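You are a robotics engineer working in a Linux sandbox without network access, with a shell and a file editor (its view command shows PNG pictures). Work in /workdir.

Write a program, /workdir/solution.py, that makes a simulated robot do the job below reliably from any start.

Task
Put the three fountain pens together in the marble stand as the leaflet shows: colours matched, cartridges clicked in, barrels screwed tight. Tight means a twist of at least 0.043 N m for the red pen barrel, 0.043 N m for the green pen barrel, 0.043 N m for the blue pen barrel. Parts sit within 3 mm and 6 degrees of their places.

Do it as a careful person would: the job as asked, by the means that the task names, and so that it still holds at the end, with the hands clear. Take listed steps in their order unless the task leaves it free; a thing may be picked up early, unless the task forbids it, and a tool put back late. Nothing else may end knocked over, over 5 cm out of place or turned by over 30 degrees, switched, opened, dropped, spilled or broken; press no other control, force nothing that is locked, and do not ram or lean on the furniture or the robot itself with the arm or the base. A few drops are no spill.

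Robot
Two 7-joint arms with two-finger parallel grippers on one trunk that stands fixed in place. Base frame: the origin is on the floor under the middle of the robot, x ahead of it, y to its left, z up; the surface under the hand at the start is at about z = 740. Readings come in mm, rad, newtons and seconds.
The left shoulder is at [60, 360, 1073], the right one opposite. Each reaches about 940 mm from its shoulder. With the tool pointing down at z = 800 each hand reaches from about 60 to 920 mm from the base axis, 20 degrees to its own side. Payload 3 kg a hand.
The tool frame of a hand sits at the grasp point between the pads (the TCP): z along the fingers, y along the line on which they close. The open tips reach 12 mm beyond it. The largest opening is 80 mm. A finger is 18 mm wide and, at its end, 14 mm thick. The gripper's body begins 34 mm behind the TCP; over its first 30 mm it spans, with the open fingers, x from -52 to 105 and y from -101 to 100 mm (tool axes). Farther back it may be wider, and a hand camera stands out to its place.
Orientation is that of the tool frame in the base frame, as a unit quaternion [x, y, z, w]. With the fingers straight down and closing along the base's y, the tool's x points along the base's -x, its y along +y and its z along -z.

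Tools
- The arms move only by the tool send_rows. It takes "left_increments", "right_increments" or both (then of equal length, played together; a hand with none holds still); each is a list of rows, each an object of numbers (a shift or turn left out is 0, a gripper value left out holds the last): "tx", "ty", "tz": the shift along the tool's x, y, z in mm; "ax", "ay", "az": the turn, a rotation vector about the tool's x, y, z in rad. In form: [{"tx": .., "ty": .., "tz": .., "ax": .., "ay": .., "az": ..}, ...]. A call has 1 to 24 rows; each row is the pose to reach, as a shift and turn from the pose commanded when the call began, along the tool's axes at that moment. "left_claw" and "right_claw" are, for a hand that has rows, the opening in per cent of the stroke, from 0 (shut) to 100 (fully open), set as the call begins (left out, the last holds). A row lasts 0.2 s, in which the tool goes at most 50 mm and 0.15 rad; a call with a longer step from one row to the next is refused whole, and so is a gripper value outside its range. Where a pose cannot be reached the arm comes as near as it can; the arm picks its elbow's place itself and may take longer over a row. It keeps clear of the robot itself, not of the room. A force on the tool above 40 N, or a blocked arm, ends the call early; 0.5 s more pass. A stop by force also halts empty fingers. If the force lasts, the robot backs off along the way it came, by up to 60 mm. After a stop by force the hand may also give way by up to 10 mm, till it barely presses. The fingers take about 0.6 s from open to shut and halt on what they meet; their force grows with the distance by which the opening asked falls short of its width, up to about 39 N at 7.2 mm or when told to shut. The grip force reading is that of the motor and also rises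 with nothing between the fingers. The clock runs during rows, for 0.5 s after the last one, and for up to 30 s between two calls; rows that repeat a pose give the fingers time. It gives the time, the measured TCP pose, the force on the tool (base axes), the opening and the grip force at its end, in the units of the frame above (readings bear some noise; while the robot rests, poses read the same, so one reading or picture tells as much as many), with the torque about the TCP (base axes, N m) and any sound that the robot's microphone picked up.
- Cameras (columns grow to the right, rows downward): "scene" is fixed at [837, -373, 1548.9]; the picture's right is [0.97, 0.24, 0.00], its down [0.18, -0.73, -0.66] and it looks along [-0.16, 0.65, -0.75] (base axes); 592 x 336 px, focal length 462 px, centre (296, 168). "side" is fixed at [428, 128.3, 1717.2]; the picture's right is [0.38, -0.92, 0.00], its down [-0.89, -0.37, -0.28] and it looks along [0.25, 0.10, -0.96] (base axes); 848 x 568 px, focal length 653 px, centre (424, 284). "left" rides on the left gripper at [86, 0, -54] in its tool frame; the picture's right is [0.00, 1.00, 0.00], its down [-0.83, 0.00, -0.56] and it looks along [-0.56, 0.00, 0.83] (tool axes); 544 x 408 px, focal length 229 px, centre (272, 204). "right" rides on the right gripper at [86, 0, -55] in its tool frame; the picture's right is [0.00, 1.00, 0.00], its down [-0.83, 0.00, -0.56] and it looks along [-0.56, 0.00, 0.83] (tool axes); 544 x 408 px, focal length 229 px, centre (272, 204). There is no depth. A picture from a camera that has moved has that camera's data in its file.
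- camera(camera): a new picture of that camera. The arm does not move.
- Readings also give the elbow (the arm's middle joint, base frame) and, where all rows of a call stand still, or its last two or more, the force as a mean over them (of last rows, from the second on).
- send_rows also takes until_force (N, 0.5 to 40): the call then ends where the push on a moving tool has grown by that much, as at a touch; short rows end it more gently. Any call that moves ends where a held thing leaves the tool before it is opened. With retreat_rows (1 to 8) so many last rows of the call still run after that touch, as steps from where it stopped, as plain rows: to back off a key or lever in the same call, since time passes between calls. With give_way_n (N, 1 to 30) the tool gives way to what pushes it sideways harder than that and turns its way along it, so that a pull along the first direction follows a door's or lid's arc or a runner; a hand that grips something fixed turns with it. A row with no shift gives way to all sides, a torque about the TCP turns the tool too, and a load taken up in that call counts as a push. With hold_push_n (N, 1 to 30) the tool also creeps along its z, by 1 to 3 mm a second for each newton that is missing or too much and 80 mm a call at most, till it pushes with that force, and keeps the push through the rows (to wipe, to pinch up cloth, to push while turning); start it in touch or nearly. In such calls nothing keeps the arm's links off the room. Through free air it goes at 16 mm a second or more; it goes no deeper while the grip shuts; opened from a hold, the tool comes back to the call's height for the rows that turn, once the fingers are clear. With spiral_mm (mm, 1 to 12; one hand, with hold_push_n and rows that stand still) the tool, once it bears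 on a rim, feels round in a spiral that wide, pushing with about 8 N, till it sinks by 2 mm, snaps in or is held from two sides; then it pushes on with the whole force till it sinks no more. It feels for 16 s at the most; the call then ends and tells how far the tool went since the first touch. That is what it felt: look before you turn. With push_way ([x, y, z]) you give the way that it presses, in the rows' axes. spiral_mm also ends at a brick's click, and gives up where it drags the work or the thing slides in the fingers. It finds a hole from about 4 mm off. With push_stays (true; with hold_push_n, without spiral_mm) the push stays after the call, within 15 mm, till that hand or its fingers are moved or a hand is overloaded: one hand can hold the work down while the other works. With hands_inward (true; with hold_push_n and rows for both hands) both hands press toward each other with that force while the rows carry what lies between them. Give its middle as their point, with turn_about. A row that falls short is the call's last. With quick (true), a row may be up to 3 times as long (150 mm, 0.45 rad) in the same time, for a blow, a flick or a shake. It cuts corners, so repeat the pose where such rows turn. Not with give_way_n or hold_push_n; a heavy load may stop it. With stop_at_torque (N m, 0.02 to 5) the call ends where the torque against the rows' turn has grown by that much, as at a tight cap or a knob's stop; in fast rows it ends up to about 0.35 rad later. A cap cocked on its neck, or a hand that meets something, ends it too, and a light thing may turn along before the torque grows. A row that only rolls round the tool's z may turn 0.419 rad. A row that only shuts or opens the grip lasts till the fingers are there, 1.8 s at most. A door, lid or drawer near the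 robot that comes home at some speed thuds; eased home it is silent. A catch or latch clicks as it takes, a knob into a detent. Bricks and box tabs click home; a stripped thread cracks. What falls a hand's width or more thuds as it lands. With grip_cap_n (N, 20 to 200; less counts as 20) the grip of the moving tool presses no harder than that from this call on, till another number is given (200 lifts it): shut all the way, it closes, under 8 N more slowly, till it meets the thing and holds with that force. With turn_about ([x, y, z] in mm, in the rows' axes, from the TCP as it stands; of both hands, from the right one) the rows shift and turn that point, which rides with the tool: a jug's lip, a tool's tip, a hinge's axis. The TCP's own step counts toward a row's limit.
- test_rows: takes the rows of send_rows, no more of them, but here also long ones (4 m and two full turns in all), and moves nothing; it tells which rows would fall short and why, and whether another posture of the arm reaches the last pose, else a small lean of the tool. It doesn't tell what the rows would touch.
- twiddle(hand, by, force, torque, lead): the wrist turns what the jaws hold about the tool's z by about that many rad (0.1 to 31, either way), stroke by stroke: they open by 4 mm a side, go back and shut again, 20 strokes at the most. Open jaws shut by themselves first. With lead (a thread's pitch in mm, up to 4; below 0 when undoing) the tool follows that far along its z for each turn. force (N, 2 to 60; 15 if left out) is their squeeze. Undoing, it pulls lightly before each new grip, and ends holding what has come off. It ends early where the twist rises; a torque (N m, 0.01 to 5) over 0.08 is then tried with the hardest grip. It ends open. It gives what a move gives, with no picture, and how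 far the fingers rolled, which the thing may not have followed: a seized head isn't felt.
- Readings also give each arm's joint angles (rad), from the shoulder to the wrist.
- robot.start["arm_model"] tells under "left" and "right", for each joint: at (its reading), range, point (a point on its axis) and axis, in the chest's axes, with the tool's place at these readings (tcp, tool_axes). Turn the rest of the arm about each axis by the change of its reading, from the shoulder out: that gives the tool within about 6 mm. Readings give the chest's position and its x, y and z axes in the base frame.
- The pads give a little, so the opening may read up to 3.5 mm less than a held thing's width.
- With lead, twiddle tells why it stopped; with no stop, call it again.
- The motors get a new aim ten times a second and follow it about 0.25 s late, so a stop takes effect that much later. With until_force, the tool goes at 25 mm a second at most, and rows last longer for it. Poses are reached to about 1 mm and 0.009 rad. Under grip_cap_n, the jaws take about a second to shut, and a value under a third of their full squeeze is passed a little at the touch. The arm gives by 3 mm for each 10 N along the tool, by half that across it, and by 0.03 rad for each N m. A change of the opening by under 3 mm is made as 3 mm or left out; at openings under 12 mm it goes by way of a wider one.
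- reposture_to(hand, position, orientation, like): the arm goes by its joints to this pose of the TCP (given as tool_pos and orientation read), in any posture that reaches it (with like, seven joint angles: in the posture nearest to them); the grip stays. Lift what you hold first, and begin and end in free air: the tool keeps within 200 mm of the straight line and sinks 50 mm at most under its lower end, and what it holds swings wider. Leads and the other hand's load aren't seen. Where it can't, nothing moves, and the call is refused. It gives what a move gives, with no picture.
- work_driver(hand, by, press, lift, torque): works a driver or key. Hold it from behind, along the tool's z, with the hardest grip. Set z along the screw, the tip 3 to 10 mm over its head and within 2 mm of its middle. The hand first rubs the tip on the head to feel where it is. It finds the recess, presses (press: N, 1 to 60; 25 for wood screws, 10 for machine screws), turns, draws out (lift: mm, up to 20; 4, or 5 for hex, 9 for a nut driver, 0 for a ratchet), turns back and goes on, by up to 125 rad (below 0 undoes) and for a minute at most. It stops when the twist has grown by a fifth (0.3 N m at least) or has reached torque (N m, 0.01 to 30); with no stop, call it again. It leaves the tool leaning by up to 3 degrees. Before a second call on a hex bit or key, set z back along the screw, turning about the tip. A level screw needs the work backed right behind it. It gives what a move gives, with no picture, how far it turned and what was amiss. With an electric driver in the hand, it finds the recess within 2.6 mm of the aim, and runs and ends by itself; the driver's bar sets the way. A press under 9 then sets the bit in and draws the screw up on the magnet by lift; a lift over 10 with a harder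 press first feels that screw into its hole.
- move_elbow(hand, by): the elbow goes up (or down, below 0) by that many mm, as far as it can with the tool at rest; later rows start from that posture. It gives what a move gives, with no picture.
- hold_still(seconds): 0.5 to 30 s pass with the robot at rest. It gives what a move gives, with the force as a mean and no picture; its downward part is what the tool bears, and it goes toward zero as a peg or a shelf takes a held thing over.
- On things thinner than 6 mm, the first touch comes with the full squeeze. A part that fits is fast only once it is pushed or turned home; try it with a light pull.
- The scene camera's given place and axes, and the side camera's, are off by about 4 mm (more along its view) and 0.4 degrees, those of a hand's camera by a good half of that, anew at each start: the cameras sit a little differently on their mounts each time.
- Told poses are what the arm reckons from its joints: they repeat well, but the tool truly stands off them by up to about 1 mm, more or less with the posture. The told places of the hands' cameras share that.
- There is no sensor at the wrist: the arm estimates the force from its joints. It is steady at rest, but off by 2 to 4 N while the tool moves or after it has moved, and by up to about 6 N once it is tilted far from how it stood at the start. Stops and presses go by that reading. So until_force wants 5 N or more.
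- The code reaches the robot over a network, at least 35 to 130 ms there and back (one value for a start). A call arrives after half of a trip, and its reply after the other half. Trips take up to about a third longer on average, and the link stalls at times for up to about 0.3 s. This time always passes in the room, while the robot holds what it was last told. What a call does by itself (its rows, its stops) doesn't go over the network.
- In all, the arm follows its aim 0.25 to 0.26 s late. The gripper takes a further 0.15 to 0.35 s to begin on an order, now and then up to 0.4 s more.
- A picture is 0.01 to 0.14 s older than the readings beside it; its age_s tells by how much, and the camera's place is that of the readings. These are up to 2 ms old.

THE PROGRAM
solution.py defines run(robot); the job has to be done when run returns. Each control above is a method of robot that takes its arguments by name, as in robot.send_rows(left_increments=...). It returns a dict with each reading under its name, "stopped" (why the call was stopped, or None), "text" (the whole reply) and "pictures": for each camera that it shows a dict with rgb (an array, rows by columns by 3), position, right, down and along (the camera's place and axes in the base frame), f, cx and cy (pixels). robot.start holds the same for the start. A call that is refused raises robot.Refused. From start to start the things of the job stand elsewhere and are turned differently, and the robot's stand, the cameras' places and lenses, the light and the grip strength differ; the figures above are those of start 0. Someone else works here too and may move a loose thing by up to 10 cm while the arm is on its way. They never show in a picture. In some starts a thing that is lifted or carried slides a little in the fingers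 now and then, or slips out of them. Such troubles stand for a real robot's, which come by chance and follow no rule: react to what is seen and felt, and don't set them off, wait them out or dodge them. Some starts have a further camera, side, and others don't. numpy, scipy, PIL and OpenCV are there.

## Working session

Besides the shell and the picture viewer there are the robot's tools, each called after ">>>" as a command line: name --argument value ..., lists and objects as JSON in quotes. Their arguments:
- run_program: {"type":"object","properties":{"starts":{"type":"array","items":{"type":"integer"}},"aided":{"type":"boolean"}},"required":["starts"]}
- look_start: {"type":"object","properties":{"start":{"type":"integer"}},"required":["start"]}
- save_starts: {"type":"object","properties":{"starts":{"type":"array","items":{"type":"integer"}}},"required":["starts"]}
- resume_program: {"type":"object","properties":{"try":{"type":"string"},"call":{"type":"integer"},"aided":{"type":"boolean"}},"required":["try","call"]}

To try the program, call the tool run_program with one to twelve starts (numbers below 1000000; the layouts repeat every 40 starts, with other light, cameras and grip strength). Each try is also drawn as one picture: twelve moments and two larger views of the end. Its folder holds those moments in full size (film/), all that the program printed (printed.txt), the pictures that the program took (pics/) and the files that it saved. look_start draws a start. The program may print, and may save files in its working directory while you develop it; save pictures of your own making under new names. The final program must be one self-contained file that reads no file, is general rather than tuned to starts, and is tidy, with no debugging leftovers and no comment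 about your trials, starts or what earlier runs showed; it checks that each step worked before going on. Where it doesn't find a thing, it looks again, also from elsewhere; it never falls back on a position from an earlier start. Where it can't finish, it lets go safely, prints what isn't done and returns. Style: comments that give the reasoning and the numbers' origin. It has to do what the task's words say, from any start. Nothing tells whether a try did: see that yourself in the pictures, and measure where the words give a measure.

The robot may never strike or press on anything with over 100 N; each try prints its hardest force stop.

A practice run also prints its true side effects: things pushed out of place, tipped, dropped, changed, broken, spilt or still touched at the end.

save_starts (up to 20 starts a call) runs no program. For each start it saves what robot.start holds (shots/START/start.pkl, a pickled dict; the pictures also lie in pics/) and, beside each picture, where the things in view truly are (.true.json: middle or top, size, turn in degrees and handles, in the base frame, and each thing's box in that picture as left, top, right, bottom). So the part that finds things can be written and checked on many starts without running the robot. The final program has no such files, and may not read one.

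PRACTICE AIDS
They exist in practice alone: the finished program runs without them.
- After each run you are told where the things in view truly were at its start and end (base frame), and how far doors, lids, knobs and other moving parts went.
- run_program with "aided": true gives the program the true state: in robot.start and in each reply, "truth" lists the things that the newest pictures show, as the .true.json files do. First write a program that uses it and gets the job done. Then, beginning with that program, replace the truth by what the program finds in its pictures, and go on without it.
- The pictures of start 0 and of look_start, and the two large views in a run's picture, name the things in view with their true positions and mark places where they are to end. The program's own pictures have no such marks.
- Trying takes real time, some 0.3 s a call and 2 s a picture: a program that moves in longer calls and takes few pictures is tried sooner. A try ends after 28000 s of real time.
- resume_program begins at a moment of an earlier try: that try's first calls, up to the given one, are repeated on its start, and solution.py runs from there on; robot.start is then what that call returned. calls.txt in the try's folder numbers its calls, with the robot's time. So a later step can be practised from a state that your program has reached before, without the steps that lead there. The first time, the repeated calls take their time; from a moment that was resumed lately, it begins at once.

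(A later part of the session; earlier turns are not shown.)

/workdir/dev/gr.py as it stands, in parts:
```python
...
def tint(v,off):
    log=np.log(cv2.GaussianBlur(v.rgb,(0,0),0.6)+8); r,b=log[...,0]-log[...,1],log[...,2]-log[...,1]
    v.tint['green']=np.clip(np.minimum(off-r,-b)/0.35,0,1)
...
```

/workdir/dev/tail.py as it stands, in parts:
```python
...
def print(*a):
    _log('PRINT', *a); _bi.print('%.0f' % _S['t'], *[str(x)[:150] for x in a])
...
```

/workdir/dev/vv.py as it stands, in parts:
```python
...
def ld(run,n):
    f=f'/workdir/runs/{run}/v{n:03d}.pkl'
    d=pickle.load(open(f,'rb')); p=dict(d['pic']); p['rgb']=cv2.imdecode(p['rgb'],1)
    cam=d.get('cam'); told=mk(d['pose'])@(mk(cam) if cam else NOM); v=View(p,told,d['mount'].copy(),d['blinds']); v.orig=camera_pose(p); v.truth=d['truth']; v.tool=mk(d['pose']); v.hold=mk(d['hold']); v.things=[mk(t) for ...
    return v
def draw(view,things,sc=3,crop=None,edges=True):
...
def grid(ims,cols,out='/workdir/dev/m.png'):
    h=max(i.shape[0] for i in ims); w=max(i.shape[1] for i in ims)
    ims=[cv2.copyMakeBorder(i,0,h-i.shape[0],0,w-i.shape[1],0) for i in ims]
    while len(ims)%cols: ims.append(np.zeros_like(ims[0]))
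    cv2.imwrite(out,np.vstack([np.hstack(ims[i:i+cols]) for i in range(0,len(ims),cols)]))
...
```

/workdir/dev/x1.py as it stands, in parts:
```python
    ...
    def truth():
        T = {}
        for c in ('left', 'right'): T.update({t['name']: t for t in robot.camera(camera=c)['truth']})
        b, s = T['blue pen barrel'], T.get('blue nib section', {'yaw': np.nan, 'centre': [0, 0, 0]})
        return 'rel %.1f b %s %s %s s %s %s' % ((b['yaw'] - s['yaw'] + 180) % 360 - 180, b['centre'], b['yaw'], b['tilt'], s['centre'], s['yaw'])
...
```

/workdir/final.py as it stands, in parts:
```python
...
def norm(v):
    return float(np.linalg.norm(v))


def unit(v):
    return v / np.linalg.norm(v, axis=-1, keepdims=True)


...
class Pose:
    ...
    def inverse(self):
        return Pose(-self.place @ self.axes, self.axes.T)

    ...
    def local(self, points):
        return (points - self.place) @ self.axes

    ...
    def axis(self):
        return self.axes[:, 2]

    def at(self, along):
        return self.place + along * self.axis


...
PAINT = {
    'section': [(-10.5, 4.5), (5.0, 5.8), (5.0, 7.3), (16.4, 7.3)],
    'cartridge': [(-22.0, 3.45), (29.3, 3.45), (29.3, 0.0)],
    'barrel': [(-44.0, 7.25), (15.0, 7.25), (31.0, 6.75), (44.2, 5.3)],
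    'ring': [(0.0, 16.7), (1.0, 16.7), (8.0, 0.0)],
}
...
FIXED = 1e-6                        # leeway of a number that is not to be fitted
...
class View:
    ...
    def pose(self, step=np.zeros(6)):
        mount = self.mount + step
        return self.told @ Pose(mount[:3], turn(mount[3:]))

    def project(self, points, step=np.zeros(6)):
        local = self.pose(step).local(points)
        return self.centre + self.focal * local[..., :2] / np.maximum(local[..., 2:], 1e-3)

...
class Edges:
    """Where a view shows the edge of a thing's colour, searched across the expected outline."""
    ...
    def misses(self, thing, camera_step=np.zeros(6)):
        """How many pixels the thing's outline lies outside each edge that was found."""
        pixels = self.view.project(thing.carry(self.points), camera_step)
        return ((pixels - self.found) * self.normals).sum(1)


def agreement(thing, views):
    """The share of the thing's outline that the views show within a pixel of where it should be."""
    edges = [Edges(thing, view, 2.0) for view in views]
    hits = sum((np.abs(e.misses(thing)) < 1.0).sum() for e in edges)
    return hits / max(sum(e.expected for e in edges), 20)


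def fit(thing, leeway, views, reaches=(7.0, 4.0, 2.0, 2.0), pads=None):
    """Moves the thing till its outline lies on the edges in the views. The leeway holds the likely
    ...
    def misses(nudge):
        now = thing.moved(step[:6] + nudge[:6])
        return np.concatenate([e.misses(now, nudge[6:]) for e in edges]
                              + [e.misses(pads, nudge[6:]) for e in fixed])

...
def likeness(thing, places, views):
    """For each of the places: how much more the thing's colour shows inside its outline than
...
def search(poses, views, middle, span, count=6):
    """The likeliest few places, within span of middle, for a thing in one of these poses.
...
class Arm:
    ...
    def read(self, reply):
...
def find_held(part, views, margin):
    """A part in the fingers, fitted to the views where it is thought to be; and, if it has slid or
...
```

```bash
cd /workdir && awk '$1>=785 && $1<=844' runs/041_start3009/log.txt | grep -v " repo \[" | cut -c1-330 | sed 's/elb [-0-9.]* q4 [0-9.]*//' | head -40; echo; awk '$1>=700 && $1<=901' runs/041_start3003/log.txt | grep -v " repo \[" | sed 's/elb [-0-9.]* q4 [0-9.]*//' | cut -c1-260 | tail -42
```

```text
 785.9 #455       r send [1, 0.0] [ 640.3 -259.1  833.9] z[  -1.    0. -100.] x[-100.    0.    1.] F [0.1 1.2 1.8] Mz 0.04 w 14.1 
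 785.9 #455   took green barrel@[-0.1  0.  28.6]/[   0.    0. -100.]
 788.3 #456       r send [9] [ 640.  -258.8  999.6] z[  -1.    0. -100.] x[-100.    0.    1.] F [-0.4  1.8 -1.1] Mz -0.03 w 14.1 
 788.3 #456 insert right hand [ 797.2 -209.9  891.9] z[   0.    0. -100.] x[97. 26.  0.]
 795.2 #460    look right v96
 795.2 #460   held [v96] green barrel@[ 796.8 -210.4  970.7]/[  1.   0. 100.] off [ 0.2  0.  -0.3] agree 0.61  SLID [ 3.9 -0.4  2.2] [-15.   0.  99.] agree 0.78 
 795.2 #460   took green barrel@[-4.  -0.  26.4]/[ 15.   0. -99.]
 795.2 #460 insert right hand [ 797.2 -209.9  890. ] z[  7. -13. -99.] x[ 49. -86.  15.]
 798.0 #462    look right v97
 798.0 #462   held [v97] green barrel@[ 798.  -211.3  971.6]/[ -2.   2. 100.] off [-1.7 -0.1  0.6] agree 0.30 
 798.0 #462   confirm OK green cartridge@[ 796.8 -210.2  846.1]/[  0.  -0. 100.] moved [-0.  -0.2 -0.2] a 1.00 l 0.95 
 798.0 #462   mouth [ 796.8 -210.3  876.3] off [-0.  -0.4 13. ]
 800.6 #463       r send [3, 8.0] [ 796.1 -209.4  954.5] z[  6. -11. -99.] x[ 50. -86.  13.] F [1.8 1.9 1.6] Mz 0.06 w 14.1 
 800.6 #464    look right v98
 800.6 #464   held [v98] green barrel@[ 796.7 -210.2  928.2]/[ -0.  -0. 100.] off [-1.6 -0.1  0.5] agree 0.35 
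 800.6 #464   confirm OK green cartridge@[ 797.3 -210.1  846. ]/[ -0.  -1. 100.] moved [-0.2 -0.3 -0. ] a 0.45 l 0.69 
 800.6 #464   mouth [ 797.2 -210.3  876. ] off [-0.3 -0.5 13. ]
 802.9 #465       r send [24, 8.0] [ 797.2 -209.5  949. ] z[  6. -11. -99.] x[ 50. -86.  13.] F [1.5 1.3 1.4] Mz 0.0 w 14.1  stopped in row 7 (right hand): the force on the tool changed by as much as was asked; the commanded pose now lies on the row's line, as far 
 820.0 #466       r send [2, 8.0, 3] [ 798.6 -207.8  948.8] z[  7. -11. -99.] x[ 48. -87.  13.] F [-0.4  1.5  8.4] Mz -0.06 w 14.1  the right tool went since the first touch: [1.5, 1.5, 0.0]
 820.8 #467       r send [1] [ 798.4 -208.3  948.8] z[  6. -11. -99.] x[ 49. -86.  13.] F [0.7 0.6 6.8] Mz -0.04 w 14.1 
 822.7 #468       r send [24, 8.0] [ 797.9 -211.1  948.3] z[  7. -12. -99.] x[ 49. -86.  14.] F [0.6 2.8 0.6] Mz -0.09 w 14.1  stopped in row 6 (right hand): the force on the tool changed by as much as was asked; the commanded pose now lies on the row's line, as far 
 843.2 #469       r send [2, 8.0, 3] [ 797.3 -209.3  888.7] z[  5. -13. -99.] x[ 49. -86.  14.] F [-2.5 -2.1 10. ] Mz -0.03 w 14.1  the right tool went since the first touch: [0.3, 2.1, -0.8]
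 843.2 #469 let_go right hand [barrel, green]

 745.6 #426    look left v76
 745.6 #426   confirm OK red barrel@[624.1 122.6 804.9]/[ -0.  -0. 100.] moved [-0.7 -0.2  0.1] a 0.92 l 0.99 
 749.2 #427       l send [3, 8.0] [623.8 122.9 868.1] z[   0.    0. -100.] x[-100.    0.   -0.] F [0.2 1.4 0.7] Mz -0.02 w 26.0 
 749.2 #428    look left v77
 749.2 #428   confirm OK red barrel@[623.8 123.1 804.6]/[  0.   0. 100.] moved [-0.3  0.5  0.1] a 0.84 l 0.99 
 751.4 #429       l send [5, 8.0] [623.9 123.2 832.6] z[   0.    0. -100.] x[-100.    0.   -0.] F [0.  0.8 0.1] Mz -0.01 w 26.0 
 752.6 #430       l send [1, 0.0] [623.7 123.1 832.3] z[  -0.   -0. -100.] x[-100.    0.    0.] F [0.  1.  0.2] Mz -0.01 w 14.0 
 752.6 #430   took red barrel@[-0.2  0.  27.8]/[   0.    0. -100.]
 755.0 #431       l send [9] [623.8 123.5 998.8] z[  -0.   -0. -100.] x[-100.    0.    0.] F [ 0.2  1.3 -0.6] Mz 0.07 w 14.0 
 755.0 #431 insert left hand [777.7 208.7 890.2] z[  -0.    0. -100.] x[-100.    0.    0.]
 756.8 #433    look left v78
 756.8 #433   held [v78] red barrel@[778.6 208.4 970.7]/[ -0.   1. 100.] off [ 0.3 -0.3 -0.1] agree 0.86 
 756.8 #433   confirm OK red cartridge@[777.5 204.3 844.8]/[ -1.  -8. 100.] moved [-0.6 -3.8 -0.4] a 0.90 l 1.00 
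 756.8 #433   mouth [777.1 201.9 875.2] off [-1.  -6.2 13. ]
 759.5 #434       l send [3, 8.0] [776.5 202.5 955.1] z[  -0.    1. -100.] x[-100.    0.    0.] F [-0.5  0.5 -0.1] Mz -0.12 w 14.0 
 759.5 #435    look left v79
 759.5 #435   held [v79] red barrel@[777.1 202.4 927.1]/[  0.  -0. 100.] off [ 0.5 -0.3 -0.2] agree 0.82 
 759.5 #435   confirm OK red cartridge@[777.8 204.3 844.8]/[ -0.  -9. 100.] moved [-0.2 -4.3 -0.4] a 0.85 l 0.86 
 759.5 #435   mouth [777.6 201.6 875.2] off [-0.4 -7.  13. ]
 761.6 #436       l send [24, 8.0] [777.8 201.3 947.7] z[  -0.    1. -100.] x[-100.    0.    0.] F [-0.1  0.3  0.6] Mz -0.06 w 14.0  stopped in row 7 (left hand): the force on the tool changed by as much as was asked; the commanded pose now lies on the row's l
 778.7 #437       l send [2, 8.0, 3] [780.2 200.9 947.2] z[  -0.    1. -100.] x[-100.    1.    0.] F [0.7 1.5 8.3] Mz 0.08 w 14.0  the left tool went since the first touch: [2.4, 0.1, -0.1]
 779.5 #438       l send [1] [779.9 200.8 947.4] z[   0.    1. -100.] x[-100.    0.    0.] F [0.4 1.6 2.3] Mz 0.01 w 14.0 
 781.7 #439       l send [24, 8.0] [775.2 201.4 947.2] z[  -1.    1. -100.] x[-100.   -0.    1.] F [0.4 1.7 0.4] Mz 0.04 w 14.0  stopped in row 8 (left hand): the force on the tool changed by as much as was asked; the commanded pose now lies on the row's line,
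 798.8 #440       l send [2, 8.0, 3] [775.4 203.1 947.4] z[   0.    0. -100.] x[-100.    1.   -0.] F [-1.2  1.5  6.8] Mz -0.04 w 14.0  the left tool went since the first touch: [0.1, 1.8, 0.1]
 799.6 #441       l send [1] [775.4 203.2 947.4] z[   0.    0. -100.] x[-100.    0.    0.] F [-1.1  1.9  2.5] Mz 0.0 w 14.0 
 801.6 #442       l send [24, 8.0] [779.3 201.3 947.5] z[  -0.    1. -100.] x[-100.    0.    0.] F [-0.7  2.4  0.5] Mz -0.15 w 14.1  stopped in row 8 (left hand): the force on the tool changed by as much as was asked; the commanded pose now lies on the row's l
 818.8 #443       l send [2, 8.0, 3] [782.3 200.4 947.4] z[  -0.    1. -100.] x[-100.    2.    0.] F [-0.4  1.4  7.8] Mz -0.08 w 14.0  the left tool went since the first touch: [2.7, -0.5, 0.1]
 819.5 #444       l send [1] [781.7 200.9 947.4] z[  -1.    1. -100.] x[-100.   -0.    1.] F [0.  0.6 2. ] Mz -0.16 w 14.0 
 821.9 #445       l send [24, 8.0] [773.4 200.2 948.1] z[   0.    1. -100.] x[-100.   -0.   -0.] F [0.7 0.8 0. ] Mz -0.14 w 14.0  stopped in row 9 (left hand): the force on the tool changed by as much as was asked; the commanded pose now lies on the row's line
 839.0 #446       l send [2, 8.0, 3] [773.6 202.1 947.3] z[   0.    1. -100.] x[-100.    2.   -0.] F [-0.2  0.2  9.2] Mz 0.02 w 14.0  the left tool went since the first touch: [0.3, 2.1, 0.1]
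 839.8 #447       l send [1] [772.7 202.3 947.3] z[   1.    1. -100.] x[-100.    0.   -1.] F [0.4 0.7 3.5] Mz 0.03 w 14.0 
 842.1 #448       l send [24, 8.0] [781.3 202.  947.6] z[  -0.    1. -100.] x[-100.   -0.    0.] F [-0.4  1.1  0. ] Mz -0.11 w 14.0  stopped in row 9 (left hand): the force on the tool changed by as much as was asked; the commanded pose now lies on the row's l
 859.2 #449       l send [2, 8.0, 3] [781.6 203.5 947.3] z[  -1.    1. -100.] x[-100.    2.    1.] F [-0.2  0.1  9.9] Mz -0.03 w 14.0  the left tool went since the first touch: [-0.3, 1.9, 0.0]
 860.0 #450       l send [1] [781.6 204.  947.4] z[  -0.    1. -100.] x[-100.    0.    0.] F [-0.3  0.   4.7] Mz -0.05 w 14.0 
 862.1 #451       l send [24, 8.0] [777.3 199.6 947.4] z[  -1.    1. -100.] x[-100.   -1.    1.] F [-0.1  0.7  0.6] Mz -0.05 w 14.0  stopped in row 8 (left hand): the force on the tool changed by as much as was asked; the commanded pose now lies on the row's l
 879.3 #452       l send [2, 8.0, 3] [778.7 198.8 947.3] z[   0.    1. -100.] x[-100.    2.    0.] F [-0.5  1.8  8.3] Mz 0.0 w 14.0  the left tool went since the first touch: [1.9, -0.4, 0.0]
 880.1 #453       l send [1] [778.2 198.9 947.4] z[  -1.    1. -100.] x[-100.   -0.    1.] F [-0.3  1.8  3.3] Mz -0.12 w 14.0 
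 882.2 #454       l send [24, 8.0] [778.1 203.6 947.4] z[  -0.    1. -100.] x[-100.   -0.   -0.] F [-0.1  1.5  0.7] Mz -0.08 w 14.0  stopped in row 8 (left hand): the force on the tool changed by as much as was asked; the commanded pose now lies on the row's l
 899.4 #455       l send [2, 8.0, 3] [778.1 205.7 947.2] z[   1.    0. -100.] x[-100.    2.   -1.] F [-0.4  0.4  7.6] Mz -0.13 w 14.0  the left tool went since the first touch: [0.2, 2.3, 0.0]
 900.2 #456       l send [1] [777.8 205.7 947.3] z[   0.    1. -100.] x[-100.    0.   -0.] F [0.1 1.  3.3] Mz -0.09 w 14.0 
 900.2 #456 PRINT the red barrel does not go in
 900.9 #457       l send [1, 0.0] [777.7 205.7 947.3] z[   0.    1. -100.] x[-100.    0.   -0.] F [0.  1.1 3. ] Mz -0.1 w 14.0 
```

```bash
cd /workdir && cat dev/vv.py; grep -h "since the first touch" runs/04*/log.txt runs/038*/log.txt | wc -l; grep -c "since the first touch" runs/041*/log.txt runs/038*/log.txt | grep -v ":0"
```

```text
import sys,glob,pickle,time
exec(''.join(open('/workdir/src/'+f).read() for f in ('a_head.py','b_kit.py','c_vision.py','d_arm.py','e_scene.py')))
np.set_printoptions(suppress=True,precision=2,linewidth=200)
def mk(d):
    if not d: return None
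    t=Thing.__new__(Thing) if 'kind' in d else Pose.__new__(Pose); t.__dict__.update(d); return t
NOM=Pose([85.65,0,-54.6],np.array([[0,1,0],[-.8269,0,-.5624],[-.5624,0,.8269]]).T)
def ld(run,n):
    f=f'/workdir/runs/{run}/v{n:03d}.pkl'
    d=pickle.load(open(f,'rb')); p=dict(d['pic']); p['rgb']=cv2.imdecode(p['rgb'],1)
    cam=d.get('cam'); told=mk(d['pose'])@(mk(cam) if cam else NOM); v=View(p,told,d['mount'].copy(),d['blinds']); v.orig=camera_pose(p); v.truth=d['truth']; v.tool=mk(d['pose']); v.hold=mk(d['hold']); v.things=[mk(t) for t in d['things']]; [(t.__dict__.setdefault('fallen',False),t.__dict__.setdefault('examined',False)) for t in v.things]; v.opening=d['opening']; v.hand=d['hand']; v.n=n; v.other=mk(d.get('other'))
    return v
def draw(view,things,sc=3,crop=None,edges=True):
    im=cv2.resize(view.rgb[...,::-1].astype(np.uint8),None,fx=sc,fy=sc,interpolation=cv2.INTER_CUBIC)
    for t in things:
        e=Edges(t,view,2.0)
        eye=t.local(view.pose().place)
        for c,o,pr in t.shapes():
            for p in view.project(t.place+(outline(pr,eye-o,1.0)[0]+o)@t.axes.T):
                if abs(p).max()<2000: cv2.circle(im,tuple((p*sc).astype(int).tolist()),1,(255,255,0),-1)
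        if edges:
          for p in e.found: cv2.circle(im,tuple((p*sc).astype(int).tolist()),1,(0,255,255),-1)
    if crop: im=im[crop[1]*sc:crop[3]*sc,crop[0]*sc:crop[2]*sc].copy()
    cv2.putText(im,'v%d'%view.n,(4,16),0,0.5,(0,255,255),1)
    return im
def grid(ims,cols,out='/workdir/dev/m.png'):
    h=max(i.shape[0] for i in ims); w=max(i.shape[1] for i in ims)
    ims=[cv2.copyMakeBorder(i,0,h-i.shape[0],0,w-i.shape[1],0) for i in ims]
    while len(ims)%cols: ims.append(np.zeros_like(ims[0]))
    cv2.imwrite(out,np.vstack([np.hstack(ims[i:i+cols]) for i in range(0,len(ims),cols)]))
def allthings(v): return v.things+([v.tool@v.hold] if v.hold else [])+([v.other] if v.other else [])
if __name__=='__main__':
    run=sys.argv[1]; cols=int(sys.argv[2]); sc=int(sys.argv[3]); crop=list(map(int,sys.argv[4].split(',')))
    V=[ld(run,int(n)) for n in sys.argv[5:]]
    grid([draw(v,allthings(v),sc,crop) for v in V],cols)
17
runs/041_start3003/log.txt:7
runs/041_start3009/log.txt:2
runs/041_start3021/log.txt:2
runs/041_start3024/log.txt:1
runs/038_start2004/log.txt:4
```

```bash
cd /workdir && python3 - <<'EOF'
exec(open('dev/vv.py').read().split("if __name__")[0])
ims=[]
for run,ns in (('041_start3009',(96,97,98,99)),('041_start3003',(78,79,80,81))):
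    for n in ns:
        v=ld(run,n)
        ims.append(draw(v,[],3,(222,120,322,290)))
grid(ims,4)
EOF
```

```text
(no output)
```

View /workdir/dev/m.png

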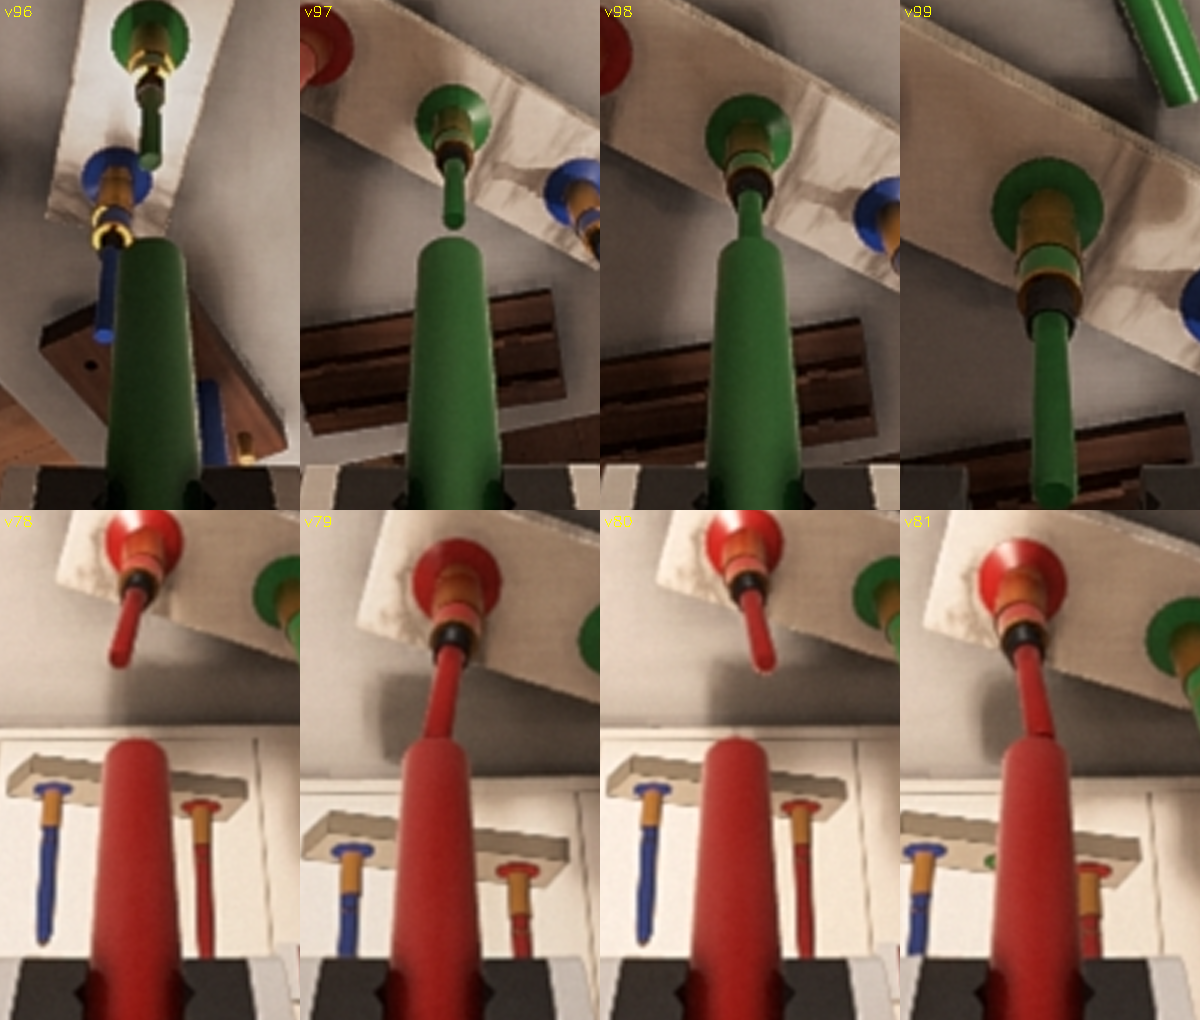

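```bash
cd /workdir && cat > /tmp/d1.py <<'EOF'
exec(open('/workdir/dev/vv.py').read().split("if __name__")[0])
run='041_start3009'
v0=ld(run,96); true=v0.hold
ims=[]
for n in (96,97,98):
    v=ld(run,n); part=v.tool@v.hold; T=v.tool@true
    print(n,'true-ish agree',agreement(T,[v]),'hold agree',agreement(part,[v]))
    reaches=(12.,7,4,2,2)
    for name,p in (('true',T),('hold',part)):
        f=fit(p,np.array([1.0,0.3,1.5,0.005,0.015,FIXED]),[v],reaches); g=fit(p,np.array([1.0,0.3,6,0.005,0.15,FIXED]),[v],reaches)
        h=lambda x:(v.tool.inverse()@x)
        print('  ',name,'inplace',h(f).place,h(f).axis,'%.2f'%agreement(f,[v]),'loose',h(g).place,h(g).axis,'%.2f'%agreement(g,[v]))
    ims.append(draw(v,[T],6,(242,190,302,290)))
    e=Edges(T,v,2.0); print('  exp',e.expected,'found',len(e.found), np.round(e.misses(T),1)[::4])
ims.append(cv2.cvtColor(cv2.resize((v0.tint['green'][190:290,242:302]*255).astype(np.uint8),None,fx=6,fy=6),cv2.COLOR_GRAY2BGR))
grid(ims,4)
print(v0.mount)
EOF
python3 /tmp/d1.py; grep -h "  held" runs/041_start3009/log.txt | cut -c1-170 | tail -12; grep -h mount runs/041_start3009/log.txt
```

```text
96 true-ish agree 0.5914634146341463 hold agree 0.5914634146341463
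   true inplace [-0.34  0.03 28.84] [ 0. -0. -1.] 0.61 loose [-0.46 -0.02 28.93] [ 0. -0. -1.] 0.62
   hold inplace [-0.34  0.03 28.84] [ 0. -0. -1.] 0.61 loose [-0.46 -0.02 28.93] [ 0. -0. -1.] 0.62
  exp 164 found 148 [ 0.1  0.4  0.3  0.5 -0.1  0.6 -0.1  0.7  0.6  0.6  0.4  0.  -0.6 -0.5  2.5  2.5  0.8 -0.7 -0.7 -0.8  2.4 -0.7  2.1  2.1  1.   1.8  1.7  1.5 -1.1  1.8  0.   0.4  0.1  0.3  1.4  0.8  0.7]
97 true-ish agree 0.5487804878048781 hold agree 0.3333333333333333
   true inplace [ 0.18 -0.12 28.49] [ 0.01  0.   -1.  ] 0.52 loose [ 0.26 -0.13 28.41] [ 0.01  0.   -1.  ] 0.54
   hold inplace [-2.17 -0.14 26.1 ] [ 0.13  0.   -0.99] 0.30 loose [-0.17 -0.14 28.74] [ 0.  0. -1.] 0.53
  exp 164 found 153 [-0.7 -0.7 -0.5 -0.6 -0.7  0.2 -0.  -1.6 -0.3 -1.5 -1.6 -1.4 -0.3 -0.4  1.3  1.3  1.6 -0.7 -0.7 -0.7 -1.  -0.9 -1.1 -1.1 -1.1  1.1 -1.4 -1.   0.9 -1.1 -0.8 -0.3 -0.5 -0.7  0.2  0.7  0.6  0.6  0.6]
98 true-ish agree 0.5914634146341463 hold agree 0.3333333333333333
   true inplace [ 0.03 -0.16 28.59] [ 0.  0. -1.] 0.61 loose [ 0.05 -0.15 28.56] [ 0.  0. -1.] 0.62
   hold inplace [-2.32 -0.1  26.17] [ 0.13  0.   -0.99] 0.35 loose [-0.42 -0.14 28.92] [-0.  0. -1.] 0.60
  exp 164 found 150 [-0.2 -0.3 -0.4 -0.5 -0.6 -0.6 -0.4 -1.6  0.1  0.4  0.6 -1.2 -1.2  0.9  1.1  1.   1.   1.   1.3 -0.7 -1.  -0.8 -1.2 -1.1 -1.2 -1.2 -1.3  0.7  0.7 -0.9  0.2 -0.5 -0.3 -0.2  0.4  1.2 -0.2  0.3]
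[-0.24 -3.14 -2.77  0.   -0.    0.  ]
 795.2 #460   held [v96] green barrel@[ 796.8 -210.4  970.7]/[  1.   0. 100.] off [ 0.2  0.  -0.3] agree 0.61  SLID [ 3.9 -0.4  2.2] [-15.   0.  99.] agree 0.78 
 798.0 #462   held [v97] green barrel@[ 798.  -211.3  971.6]/[ -2.   2. 100.] off [-1.7 -0.1  0.6] agree 0.30 
 800.6 #464   held [v98] green barrel@[ 796.7 -210.2  928.2]/[ -0.  -0. 100.] off [-1.6 -0.1  0.5] agree 0.35 
 907.0 #510   held [v108, v109] green barrel@[ 518.4 -200.7 1065.8]/[ -1.  -2. 100.] off [-1.6  0.5 -3.9] agree 0.81 
 925.8 #523   held [v110, v111] green barrel@[ 519.1 -200.1 1069.6]/[  0.  -1. 100.] off [ 0.7 -0.4 -0.1] agree 0.86 
 945.4 #533   held [v112] green barrel@[ 796.5 -210.6  966.2]/[  2.   1. 100.] off [ 0.3  0.2 -4. ] agree 0.68  SLID [ 6.2 -0.3 -2.4] [-17.   0.  98.] agree 0.81 
 948.2 #535   held [v113] green barrel@[ 798.4 -211.7  971.8]/[ -1.   2. 100.] off [-1.7 -0.2  0.7] agree 0.39 
 950.9 #537   held [v114] green barrel@[ 797.5 -209.7  928.4]/[ -0.   1. 100.] off [-2.3 -0.1  1. ] agree 0.45  SLID [-6.6 -0.  -0.1] [15.  0. 99.] agree 0.76 
 954.4 #540   held [v115] green barrel@[ 797.3 -211.4  970.3]/[  0.   0. 100.] off [-0.2  0.1  0. ] agree 0.77 
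 957.0 #542   held [v116] green barrel@[ 796.5 -210.1  929.3]/[  0.   0. 100.] off [ 0.2  0.1 -0.1] agree 0.68 
1132.9 #633   held [v124] blue barrel@[ 729.9 -211.1  970.3]/[  0.   0. 100.] off [ 0.9  0.1 -0.6] agree 0.90 
1135.5 #635   held [v125] blue barrel@[ 728.9 -211.1  928.5]/[  1.   0. 100.] off [ 0.8  0.1 -0.5] agree 0.85 
  22.0 #15   mount [-0.2 -3.1 -2.8] [ 0.1 -0.   0.5]
```

View /workdir/dev/m.png

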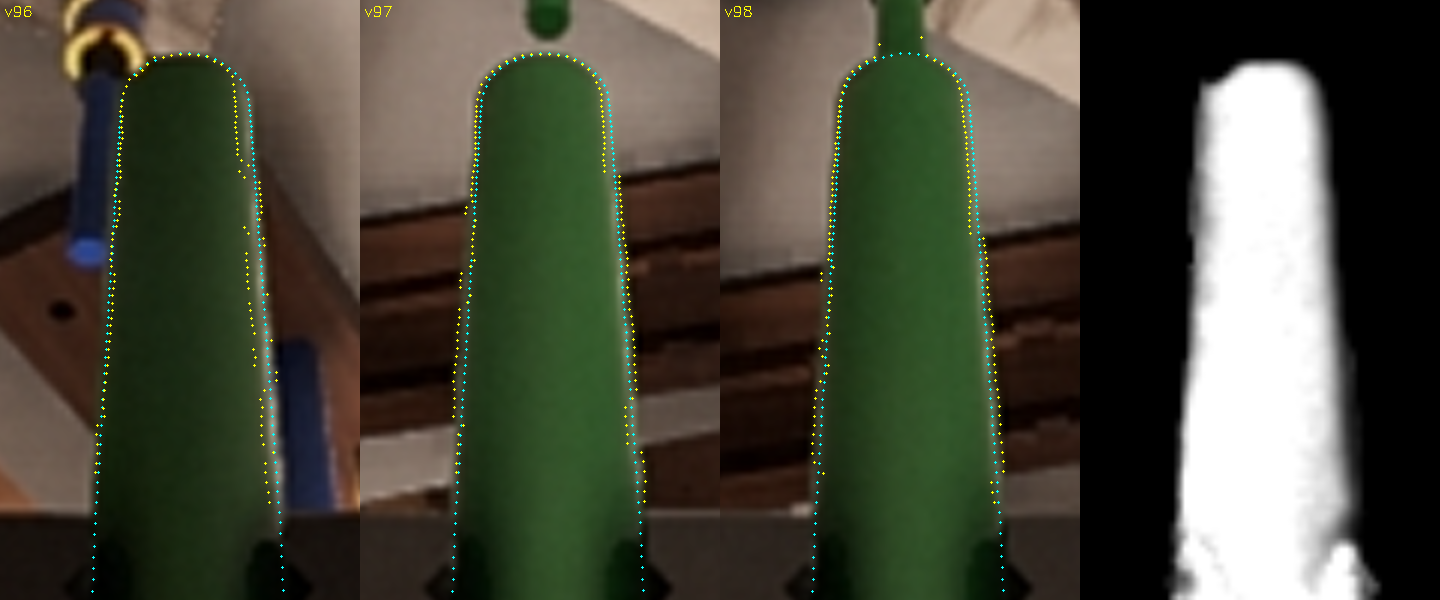

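```bash
cd /workdir && cat dev/slides.py | head -30; cat dev/skew.py | head -20; for d in runs/0{26,27,28,29,30,31,32,33,38,39,40,41}_*; do grep -H "SLID" $d/log.txt 2>/dev/null; done | sed 's/runs\///; s/\/log.txt://; s/@\[[^]]*\]\/\[[^]]*\]//; s/  */ /g' | cut -c1-200
```

```text
import re,sys,glob,numpy as np
for f in sys.argv[1:]:
    last=None;prev='';snag=False
    for l in open(f+'/log.txt'):
        if 'WATCH' in l:
            v=np.array(re.search(r'\[(.*?)\]',l).group(1).split(),float)
            if 'first' in l: snag=False
            elif not snag and np.linalg.norm(v-last)>2.2:
                print(f[-7:],l[:12],' '.join(l.split()[4:7]),(v-last).round(1),'axis pitch',re.search(r'prior (\[.*?\])',l).group(1),l.split('tilt')[1].strip(),'|',' '.join(prev.split()[2:6]))
            last=v
        elif ' send ' in l or ' repo ' in l:
            prev=l; snag|='8.0, 4]' in l

# take parts a little wrong on purpose, without the program knowing: as good as a slide
_shut = Job.shut_on; _K = dict(rng=None, done=set())
def _sk(self, arm, part):
    if _K['rng'] is None:
        _K['rng'] = np.random.default_rng(int(abs(self.robot.start['pictures']['left']['f'] * 1e4)))
    rng = _K['rng']; key = (part.name, arm.hand, bool(self.holder()))
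    if part.name in self.scene.seated or key in _K['done'] or rng.random() < 0.45:
        _K['done'].add(key)
        return _shut(self, arm, part)
    _K['done'].add(key)
    aim = arm.aim; pivot = aim.at(PAD)
    along = rng.uniform(-7, 7); across = rng.uniform(-4, 4); tilt = rng.uniform(-14, 14) * DEGREE * (rng.random() < 0.6)
    if not self.holder():
        along, across = (0, across) if not part.stands else (along * 0.5, across)
    shift = along * part.axis + across * np.cross(aim.axes[:, 1], part.axis)
    if not self.holder() and not part.stands: shift = abs(across) * UP
    R = turn(tilt * aim.axes[:, 1]); off = Pose(pivot + shift + R @ (aim.place - pivot), R @ aim.axes)
    arm.follow(arm.route((off, 4)), until_force=TOUCH)
    _shut(self, arm, part)
038_start2007 360.3 #220 held [v51] blue cartridge off [-0. 0.2 -0.6] agree 0.61 SLID [ 0.8 0.2 -11.8] [ -9. -0. 100.] agree 0.71 
038_start2007 377.5 #231 held [v52, v53] blue cartridge off [-0.2 0.3 0. ] agree 0.61 SLID [-6.1 0.4 4.4] [36. -0. 93.] agree 0.88 
038_start2007 413.9 #255 held [v56, v57] blue cartridge off [-0.4 -0.7 2.3] agree 0.68 SLID [ 7.1 -0.8 10.9] [-12. 0. 99.] agree 0.94 
038_start2008 203.2 #116 held [v28] green section off [-0.6 -0. -0.9] agree 0.77 SLID [ 1.2 0. -2.6] [ 7. -0. 100.] agree 0.93 
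038_start2009 448.8 #269 held [v72] red cartridge off [ 0.7 0. -0.6] agree 0.72 SLID [ 2.1 -0.1 -3.3] [ -0. 0. 100.] agree 1.00 
038_start2009 810.7 #461 held [v97] green barrel off [ 0.4 -0.4 -0.7] agree 0.39 SLID [ 4.3 -0.4 2.1] [-16. 0. 99.] agree 0.81 
038_start2009 816.2 #465 held [v99] green barrel off [-1.8 -0.1 0.5] agree 0.57 SLID [-3.5 -0.1 -3. ] [17. 0. 99.] agree 0.69 
039_start2015 322.4 #168 held [v39] green section off [-1. 0.1 -1.1] agree 0.56 ERR [ 0.9 -0. 0.6] true [750.0, 373.0, 899.0] tilt 5 yaw 130.0 SLID [-2. 0.1 -2.3] [11. -0. 99.] agree 0.86 ERR [-0. 0. 
039_start2015 498.4 #248 held [v59, v60] red section off [-1.9 0.6 -4.9] agree 0.67 ERR [0.9 0.1 0.8] true [680.0, 161.0, 1003.0] tilt 1 yaw -99.0 SLID [ 0.1 0.6 -6.9] [-11. 0. 99.] agree 0.79 ERR [ 0
039_start2015 541.3 #276 held [v65] red section off [-0. 0.1 1.4] agree 0.55 ERR [0.8 0.7 0.8] true [737.0, 439.0, 901.0] tilt 6 yaw 56.0 SLID [-2. -0. 0.9] [12. 0. 99.] agree 0.75 ERR [-0.5 -0.8 0.3]
039_start2016 254.9 #124 held [v30] red section off [ 0.2 0. -2.4] agree 0.73 ERR [-0.4 -0.8 -0.5] true [796.0, 198.0, 898.0] tilt 3 yaw 8.0 SLID [ 3. 0. -4.5] [ -4. -0. 100.] agree 0.84 ERR [ 2.4 -0.
041_start3009 795.2 #460 held [v96] green barrel off [ 0.2 0. -0.3] agree 0.61 SLID [ 3.9 -0.4 2.2] [-15. 0. 99.] agree 0.78 
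041_start3009 945.4 #533 held [v112] green barrel off [ 0.3 0.2 -4. ] agree 0.68 SLID [ 6.2 -0.3 -2.4] [-17. 0. 98.] agree 0.81 
041_start3009 950.9 #537 held [v114] green barrel off [-2.3 -0.1 1. ] agree 0.45 SLID [-6.6 -0. -0.1] [15. 0. 99.] agree 0.76 
041_start3020 246.0 #148 held [v36, v37] red section off [-0.1 0.4 0.5] agree 0.70 SLID [-3.2 0.4 2.2] [18. 0. 98.] agree 0.81 
041_start3020 334.6 #204 held [v46] red section off [-0.5 -0.1 -2.7] agree 0.36 SLID [ 3.2 0. -1.9] [-19. -0. 98.] agree 0.82 
```

```bash
cd /workdir && cat > /tmp/d2.py <<'EOF'
import re
exec(open('/workdir/dev/vv.py').read().split("if __name__")[0])
for f in sorted(glob.glob('/workdir/runs/0[34]*/log.txt')):
    run=f.split('/')[-2]
    if run<'034': continue
    for l in open(f):
        m=re.search(r'held \[v(\d+)\].*SLID',l)
        if not m: continue
        try: v=ld(run,int(m[1]))
        except Exception as e: continue
        part=v.tool@v.hold
        a,b=find_held(part,[v],0.0)
        if not b: print(run,m[1],'no longer'); continue
        end=PAINT[part.kind][0][0]; r=PAINT[part.kind][0][1]
        def tip(t):
            e=t.at(end); return v.project(e+r*unit(np.cross(t.axis,np.cross(v.pose().place-e,t.axis))))
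        x=v.truth.get(f"{part.colour} {dict(section='nib section',cartridge='ink cartridge',barrel='pen barrel')[part.kind]}")
        s=''
        if x: s='err in %s moved %s tilt true %s in %.0f moved %.0f'%(v.tool.local(v.tool.place+a.place-x['centre']).round(1),v.tool.local(v.tool.place+b.place-x['centre']).round(1),x['tilt'],np.degrees(np.arccos(a.axis[2])),np.degrees(np.arccos(b.axis[2])))
        print(run[:3],run[9:],m[1],part.kind,'%.2f %.2f'%(agreement(a,[v]),agreement(b,[v])),'tilt %.0f'%np.degrees(part.axes[:,0]@b.axis),'px vs in_place %.1f vs prior %.1f'%(norm(tip(a)-tip(b)),norm(tip(part)-tip(b))),s,flush=True)
EOF
python3 /tmp/d2.py
```

```text
036 1114 16 section 0.76 0.97 tilt 7 px vs in_place 1.2 vs prior 8.9 err in [-1.  -0.3  0.1] moved [-0.9 -0.3  1. ] tilt true 1 in 1 moved 7
036 1114 21 section 0.67 0.97 tilt 8 px vs in_place 1.0 vs prior 8.8 err in [-1.4 -0.1  0.3] moved [-1.4 -0.2  1.1] tilt true 1 in 1 moved 8
036 1114 26 section 0.60 0.96 tilt 5 px vs in_place 1.0 vs prior 8.2 err in [-0.9  0.4  0.7] moved [0.2 0.4 0.1] tilt true 1 in 1 moved 5
036 1114 27 section 0.72 0.96 tilt 8 px vs in_place 1.2 vs prior 8.4 err in [-1.  -0.5  0.8] moved [-0.9 -0.5  1.6] tilt true 1 in 0 moved 7
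036 1114 47 section 0.50 0.87 tilt -9 px vs in_place 5.7 vs prior 1.5 err in [0.5 0.4 2.4] moved [-2.4  0.3  2.2] tilt true 11 in 0 moved 9
036 1114 52 section 0.51 0.86 tilt -9 px vs in_place 5.7 vs prior 1.7 err in [-0.4 -0.2  1.8] moved [-3.3 -0.3  1.6] tilt true 11 in 0 moved 9
036 1114 57 section 0.52 0.87 tilt -8 px vs in_place 5.5 vs prior 1.2 err in [-0.2  0.1  1.7] moved [-3.   0.   1.5] tilt true 10 in 0 moved 9
036 1114 58 section 0.50 0.87 tilt -8 px vs in_place 5.7 vs prior 1.4 err in [ 0.  -0.4  2.6] moved [-3.3 -0.2  2.8] tilt true 10 in 0 moved 8
036 1116 28 section 0.49 0.85 tilt -10 px vs in_place 0.6 vs prior 2.2 err in [-2.6  0.1  0.1] moved [-6.6  0.   6.1] tilt true 11 in 0 moved 9
036 1116 33 section 0.39 0.84 tilt -10 px vs in_place 7.5 vs prior 1.4 err in [-0.5  0.6  5. ] moved [-5.3  0.7  5.8] tilt true 11 in 0 moved 10
036 1116 40 section 0.74 0.90 tilt 5 px vs in_place 1.9 vs prior 4.0 err in [ 1.   1.1 -1.7] moved [-0.2  1.1  0.5] tilt true 4 in 1 moved 5
036 1116 41 section 0.70 0.88 tilt 5 px vs in_place 1.7 vs prior 4.0 err in [ 1.   1.  -0.9] moved [-0.3  1.   1.3] tilt true 4 in 0 moved 4
036 1116 52 section 0.44 0.83 tilt -4 px vs in_place 2.2 vs prior 4.1 err in [ 2.6  0.2 -2.1] moved [ 2.2  0.2 -2.8] tilt true 2 in 1 moved 4
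036_start1117 45 no longer
036_start1117 50 no longer
036 1117 55 section 0.42 0.70 tilt -4 px vs in_place 2.8 vs prior 1.9 err in [ 4.5  0.3 -3.1] moved [ 3.5  0.4 -3.6] tilt true 2 in 1 moved 4
036 1117 56 section 0.58 0.80 tilt -6 px vs in_place 2.6 vs prior 1.8 err in [ 5.1 -0.2 -3.2] moved [ 6.4 -0.2 -5.7] tilt true 1 in 0 moved 5
036 1127 16 section 0.62 0.77 tilt 6 px vs in_place 0.6 vs prior 8.5 err in [-1.2 -0.3  1.7] moved [ 0.3 -0.3 -0. ] tilt true 1 in 0 moved 7
036 1127 66 section 0.03 0.80 tilt 1 px vs in_place 16.9 vs prior 19.0 err in [-5.9 -0.9 -5.6] moved [-2.5 -0.7  3.9] tilt true 2 in 0 moved 1
036 1127 113 barrel 0.72 0.86 tilt -5 px vs in_place 3.1 vs prior 12.2 err in [-0.5 -0.1  0.1] moved [-0.8 -0.1 -0.9] tilt true 5 in 3 moved 5
036 1127 120 barrel 0.78 0.91 tilt -5 px vs in_place 0.2 vs prior 2.0 err in [ 1.3 -0.6 -7.1] moved [-0.4 -0.6  0.3] tilt true 5 in 1 moved 5
037 1118 37 section 0.56 0.75 tilt -3 px vs in_place 2.5 vs prior 9.2 
037 1118 77 cartridge 0.88 1.00 tilt 8 px vs in_place 1.7 vs prior 4.7 
037_start1118 95 no longer
037 1119 28 section 0.59 0.89 tilt -4 px vs in_place 1.4 vs prior 3.4 
037 1120 17 section 0.56 0.71 tilt -4 px vs in_place 2.0 vs prior 2.4 
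037 1121 88 cartridge 0.42 1.00 tilt -0 px vs in_place 35.0 vs prior 35.0 
038 2007 51 cartridge 0.61 0.71 tilt -5 px vs in_place 0.5 vs prior 0.7 
038 2008 28 section 0.77 0.93 tilt 4 px vs in_place 0.7 vs prior 3.0 
038 2009 72 cartridge 0.72 1.00 tilt -0 px vs in_place 0.4 vs prior 1.3 
038 2009 97 barrel 0.39 0.81 tilt -9 px vs in_place 15.4 vs prior 15.2 
038 2009 99 barrel 0.57 0.69 tilt 10 px vs in_place 12.0 vs prior 15.3 
039 2015 39 section 0.56 0.86 tilt 6 px vs in_place 3.9 vs prior 7.0 err in [-0.9 -0.  -0.6] moved [0.  0.  0.5] tilt true 5 in 1 moved 6
039 2015 65 section 0.55 0.75 tilt 7 px vs in_place 4.6 vs prior 2.8 err in [-1.1 -0.1 -0.8] moved [ 0.9 -0.2 -0.3] tilt true 6 in 0 moved 7
039 2016 30 section 0.73 0.84 tilt -2 px vs in_place 1.4 vs prior 1.6 err in [ 0.4 -0.8  0.5] moved [-2.4 -0.9  2.5] tilt true 3 in 1 moved 2
041 3009 96 barrel 0.61 0.78 tilt -8 px vs in_place 13.9 vs prior 14.1 
041 3009 112 barrel 0.68 0.81 tilt -10 px vs in_place 16.2 vs prior 14.3 
041 3009 114 barrel 0.45 0.76 tilt 9 px vs in_place 12.4 vs prior 16.3 
041 3020 46 section 0.36 0.82 tilt -11 px vs in_place 8.2 vs prior 3.7 
```

```bash
cd /workdir && cat > /tmp/d3.py <<'EOF'
import re
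exec(open('/workdir/dev/vv.py').read().split("if __name__")[0])
def endhits(t,views):
    n=0
    for v in views:
        e=Edges(t,v,2.0); n+=((np.abs(e.misses(t))<1.0)&(np.abs(e.points[:,2]-PAINT[t.kind][0][0])<1e-6)).sum()
    return n
for f in sorted(glob.glob('/workdir/runs/0[34]*/log.txt')):
    run=f.split('/')[-2]
    if run<'034': continue
    for l in open(f):
        m=re.search(r'held \[(v[\d, v]+)\].*SLID',l)
        if not m: continue
        V=[ld(run,int(n)) for n in re.findall(r'\d+',m[1])]; v=V[0]
        part=v.tool@v.hold if len(V)==1 else v.other
        if part is None: continue
        a,b=find_held(part,V,0.0)
        if not b: continue
        x=v.truth.get(f"{part.colour} {dict(section='nib section',cartridge='ink cartridge',barrel='pen barrel')[part.kind]}")
        s=''
        if x: s='err %.1f %.1f tilt true %s in %.0f moved %.0f'%(norm(a.place-x['centre']),norm(b.place-x['centre']),x['tilt'],np.degrees(np.arccos(a.axis[2])),np.degrees(np.arccos(b.axis[2])))
        print(run[:3],run[9:],m[1],part.kind[:3],'a %.2f %.2f'%(agreement(a,V),agreement(b,V)),'l %.2f %.2f'%tuple(likeness(t,t.place[None],V)[0] for t in (a,b)),'ends',endhits(a,V),endhits(b,V),s,flush=True)
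EOF
python3 /tmp/d3.py
```

```text
036 1114 v16 sec a 0.76 0.97 l 1.00 1.00 ends 4 14 err 1.0 1.4 tilt true 1 in 1 moved 7
036 1114 v21 sec a 0.67 0.97 l 1.00 1.00 ends 7 14 err 1.4 1.8 tilt true 1 in 1 moved 8
036 1114 v26 sec a 0.60 0.96 l 1.00 1.00 ends 6 14 err 1.2 0.5 tilt true 1 in 1 moved 5
036 1114 v27 sec a 0.72 0.96 l 1.00 1.00 ends 6 14 err 1.4 1.9 tilt true 1 in 0 moved 7
036 1114 v47 sec a 0.50 0.87 l 0.83 0.91 ends 0 12 err 2.5 3.3 tilt true 11 in 0 moved 9
036 1114 v52 sec a 0.51 0.86 l 0.83 0.90 ends 0 12 err 1.9 3.7 tilt true 11 in 0 moved 9
036 1114 v57 sec a 0.52 0.87 l 0.83 0.90 ends 0 12 err 1.7 3.4 tilt true 10 in 0 moved 9
036 1114 v58 sec a 0.50 0.87 l 0.83 0.92 ends 0 12 err 2.6 4.3 tilt true 10 in 0 moved 8
036 1116 v28 sec a 0.49 0.85 l 0.67 0.83 ends 12 12 err 2.6 9.0 tilt true 11 in 0 moved 9
036 1116 v33 sec a 0.39 0.84 l 0.63 0.83 ends 0 12 err 5.1 7.9 tilt true 11 in 0 moved 10
036 1116 v40 sec a 0.74 0.90 l 0.94 0.97 ends 5 14 err 2.2 1.2 tilt true 4 in 1 moved 5
036 1116 v41 sec a 0.70 0.88 l 0.94 0.96 ends 5 14 err 1.7 1.7 tilt true 4 in 0 moved 4
036 1116 v52 sec a 0.44 0.83 l 0.83 0.83 ends 0 12 err 3.3 3.6 tilt true 2 in 1 moved 4
036 1116 v53, v54 sec a 0.77 0.87 l 1.00 0.99 ends 0 0 err 4.0 1.2 tilt true 2 in 0 moved 4
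036 1117 v55 sec a 0.42 0.70 l 0.68 0.83 ends 0 12 err 5.4 5.0 tilt true 2 in 1 moved 4
036 1117 v56 sec a 0.58 0.80 l 0.68 0.83 ends 0 12 err 6.0 8.6 tilt true 1 in 0 moved 5
036 1127 v16 sec a 0.62 0.77 l 1.00 1.00 ends 14 12 err 2.1 0.4 tilt true 1 in 0 moved 7
036 1127 v42, v43 sec a 0.74 0.88 l 1.00 1.00 ends 0 0 err 3.1 3.3 tilt true 11 in 0 moved 17
036 1127 v48, v49 sec a 0.49 0.76 l 0.94 1.00 ends 0 0 err 7.7 3.0 tilt true 2 in 2 moved 7
036 1127 v66 sec a 0.03 0.80 l 0.35 0.96 ends 1 14 err 8.2 4.7 tilt true 2 in 0 moved 1
036 1127 v67, v68 sec a 0.71 0.83 l 1.00 1.00 ends 0 0 err 2.9 3.5 tilt true 2 in 0 moved 5
036 1127 v113 bar a 0.72 0.86 l 0.83 1.00 ends 0 22 err 0.5 1.2 tilt true 5 in 3 moved 5
036 1127 v116, v117 bar a 0.67 0.83 l 0.66 0.77 ends 0 30 err 4.8 3.6 tilt true 5 in 1 moved 5
036 1127 v120 bar a 0.78 0.91 l 0.83 1.00 ends 21 22 err 7.3 0.7 tilt true 5 in 1 moved 5
036 1127 v123, v124 bar a 0.69 0.86 l 0.58 0.77 ends 2 31 err 8.5 4.2 tilt true 5 in 1 moved 5
037 1118 v37 sec a 0.56 0.75 l 0.93 0.88 ends 7 8 
037 1118 v77 car a 0.88 1.00 l 1.00 1.00 ends 4 10 
037 1119 v28 sec a 0.59 0.89 l 0.95 0.98 ends 2 14 
037 1120 v17 sec a 0.56 0.71 l 0.71 0.71 ends 4 5 
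037 1121 v88 car a 0.42 1.00 l 0.50 0.96 ends 0 10 
038 2007 v51 car a 0.61 0.71 l 0.89 0.83 ends 5 6 
038 2007 v52, v53 car a 0.61 0.88 l 0.57 0.84 ends 0 0 
038 2007 v56, v57 car a 0.68 0.94 l 0.86 1.00 ends 6 16 
038 2008 v28 sec a 0.77 0.93 l 0.92 0.95 ends 9 14 
038 2009 v72 car a 0.72 1.00 l 0.91 0.94 ends 8 10 
038 2009 v97 bar a 0.39 0.81 l 0.94 0.85 ends 20 8 
038 2009 v99 bar a 0.57 0.69 l 0.87 0.87 ends 5 18 
039 2015 v39 sec a 0.56 0.86 l 0.89 0.99 ends 1 13 err 1.1 0.6 tilt true 5 in 1 moved 6
039 2015 v59, v60 sec a 0.67 0.79 l 1.00 1.00 ends 0 0 err 1.2 2.2 tilt true 1 in 0 moved 7
039 2015 v65 sec a 0.55 0.75 l 0.88 0.96 ends 0 14 err 1.3 1.0 tilt true 6 in 0 moved 7
039 2016 v30 sec a 0.73 0.84 l 0.83 0.85 ends 4 12 err 1.1 3.6 tilt true 3 in 1 moved 2
041 3009 v96 bar a 0.61 0.78 l 0.92 0.86 ends 18 6 
041 3009 v112 bar a 0.68 0.81 l 0.89 0.83 ends 15 5 
041 3009 v114 bar a 0.45 0.76 l 0.88 0.88 ends 2 18 
041 3020 v36, v37 sec a 0.70 0.81 l 1.00 1.00 ends 0 0 
041 3020 v46 sec a 0.36 0.82 l 0.55 0.79 ends 0 12 
```

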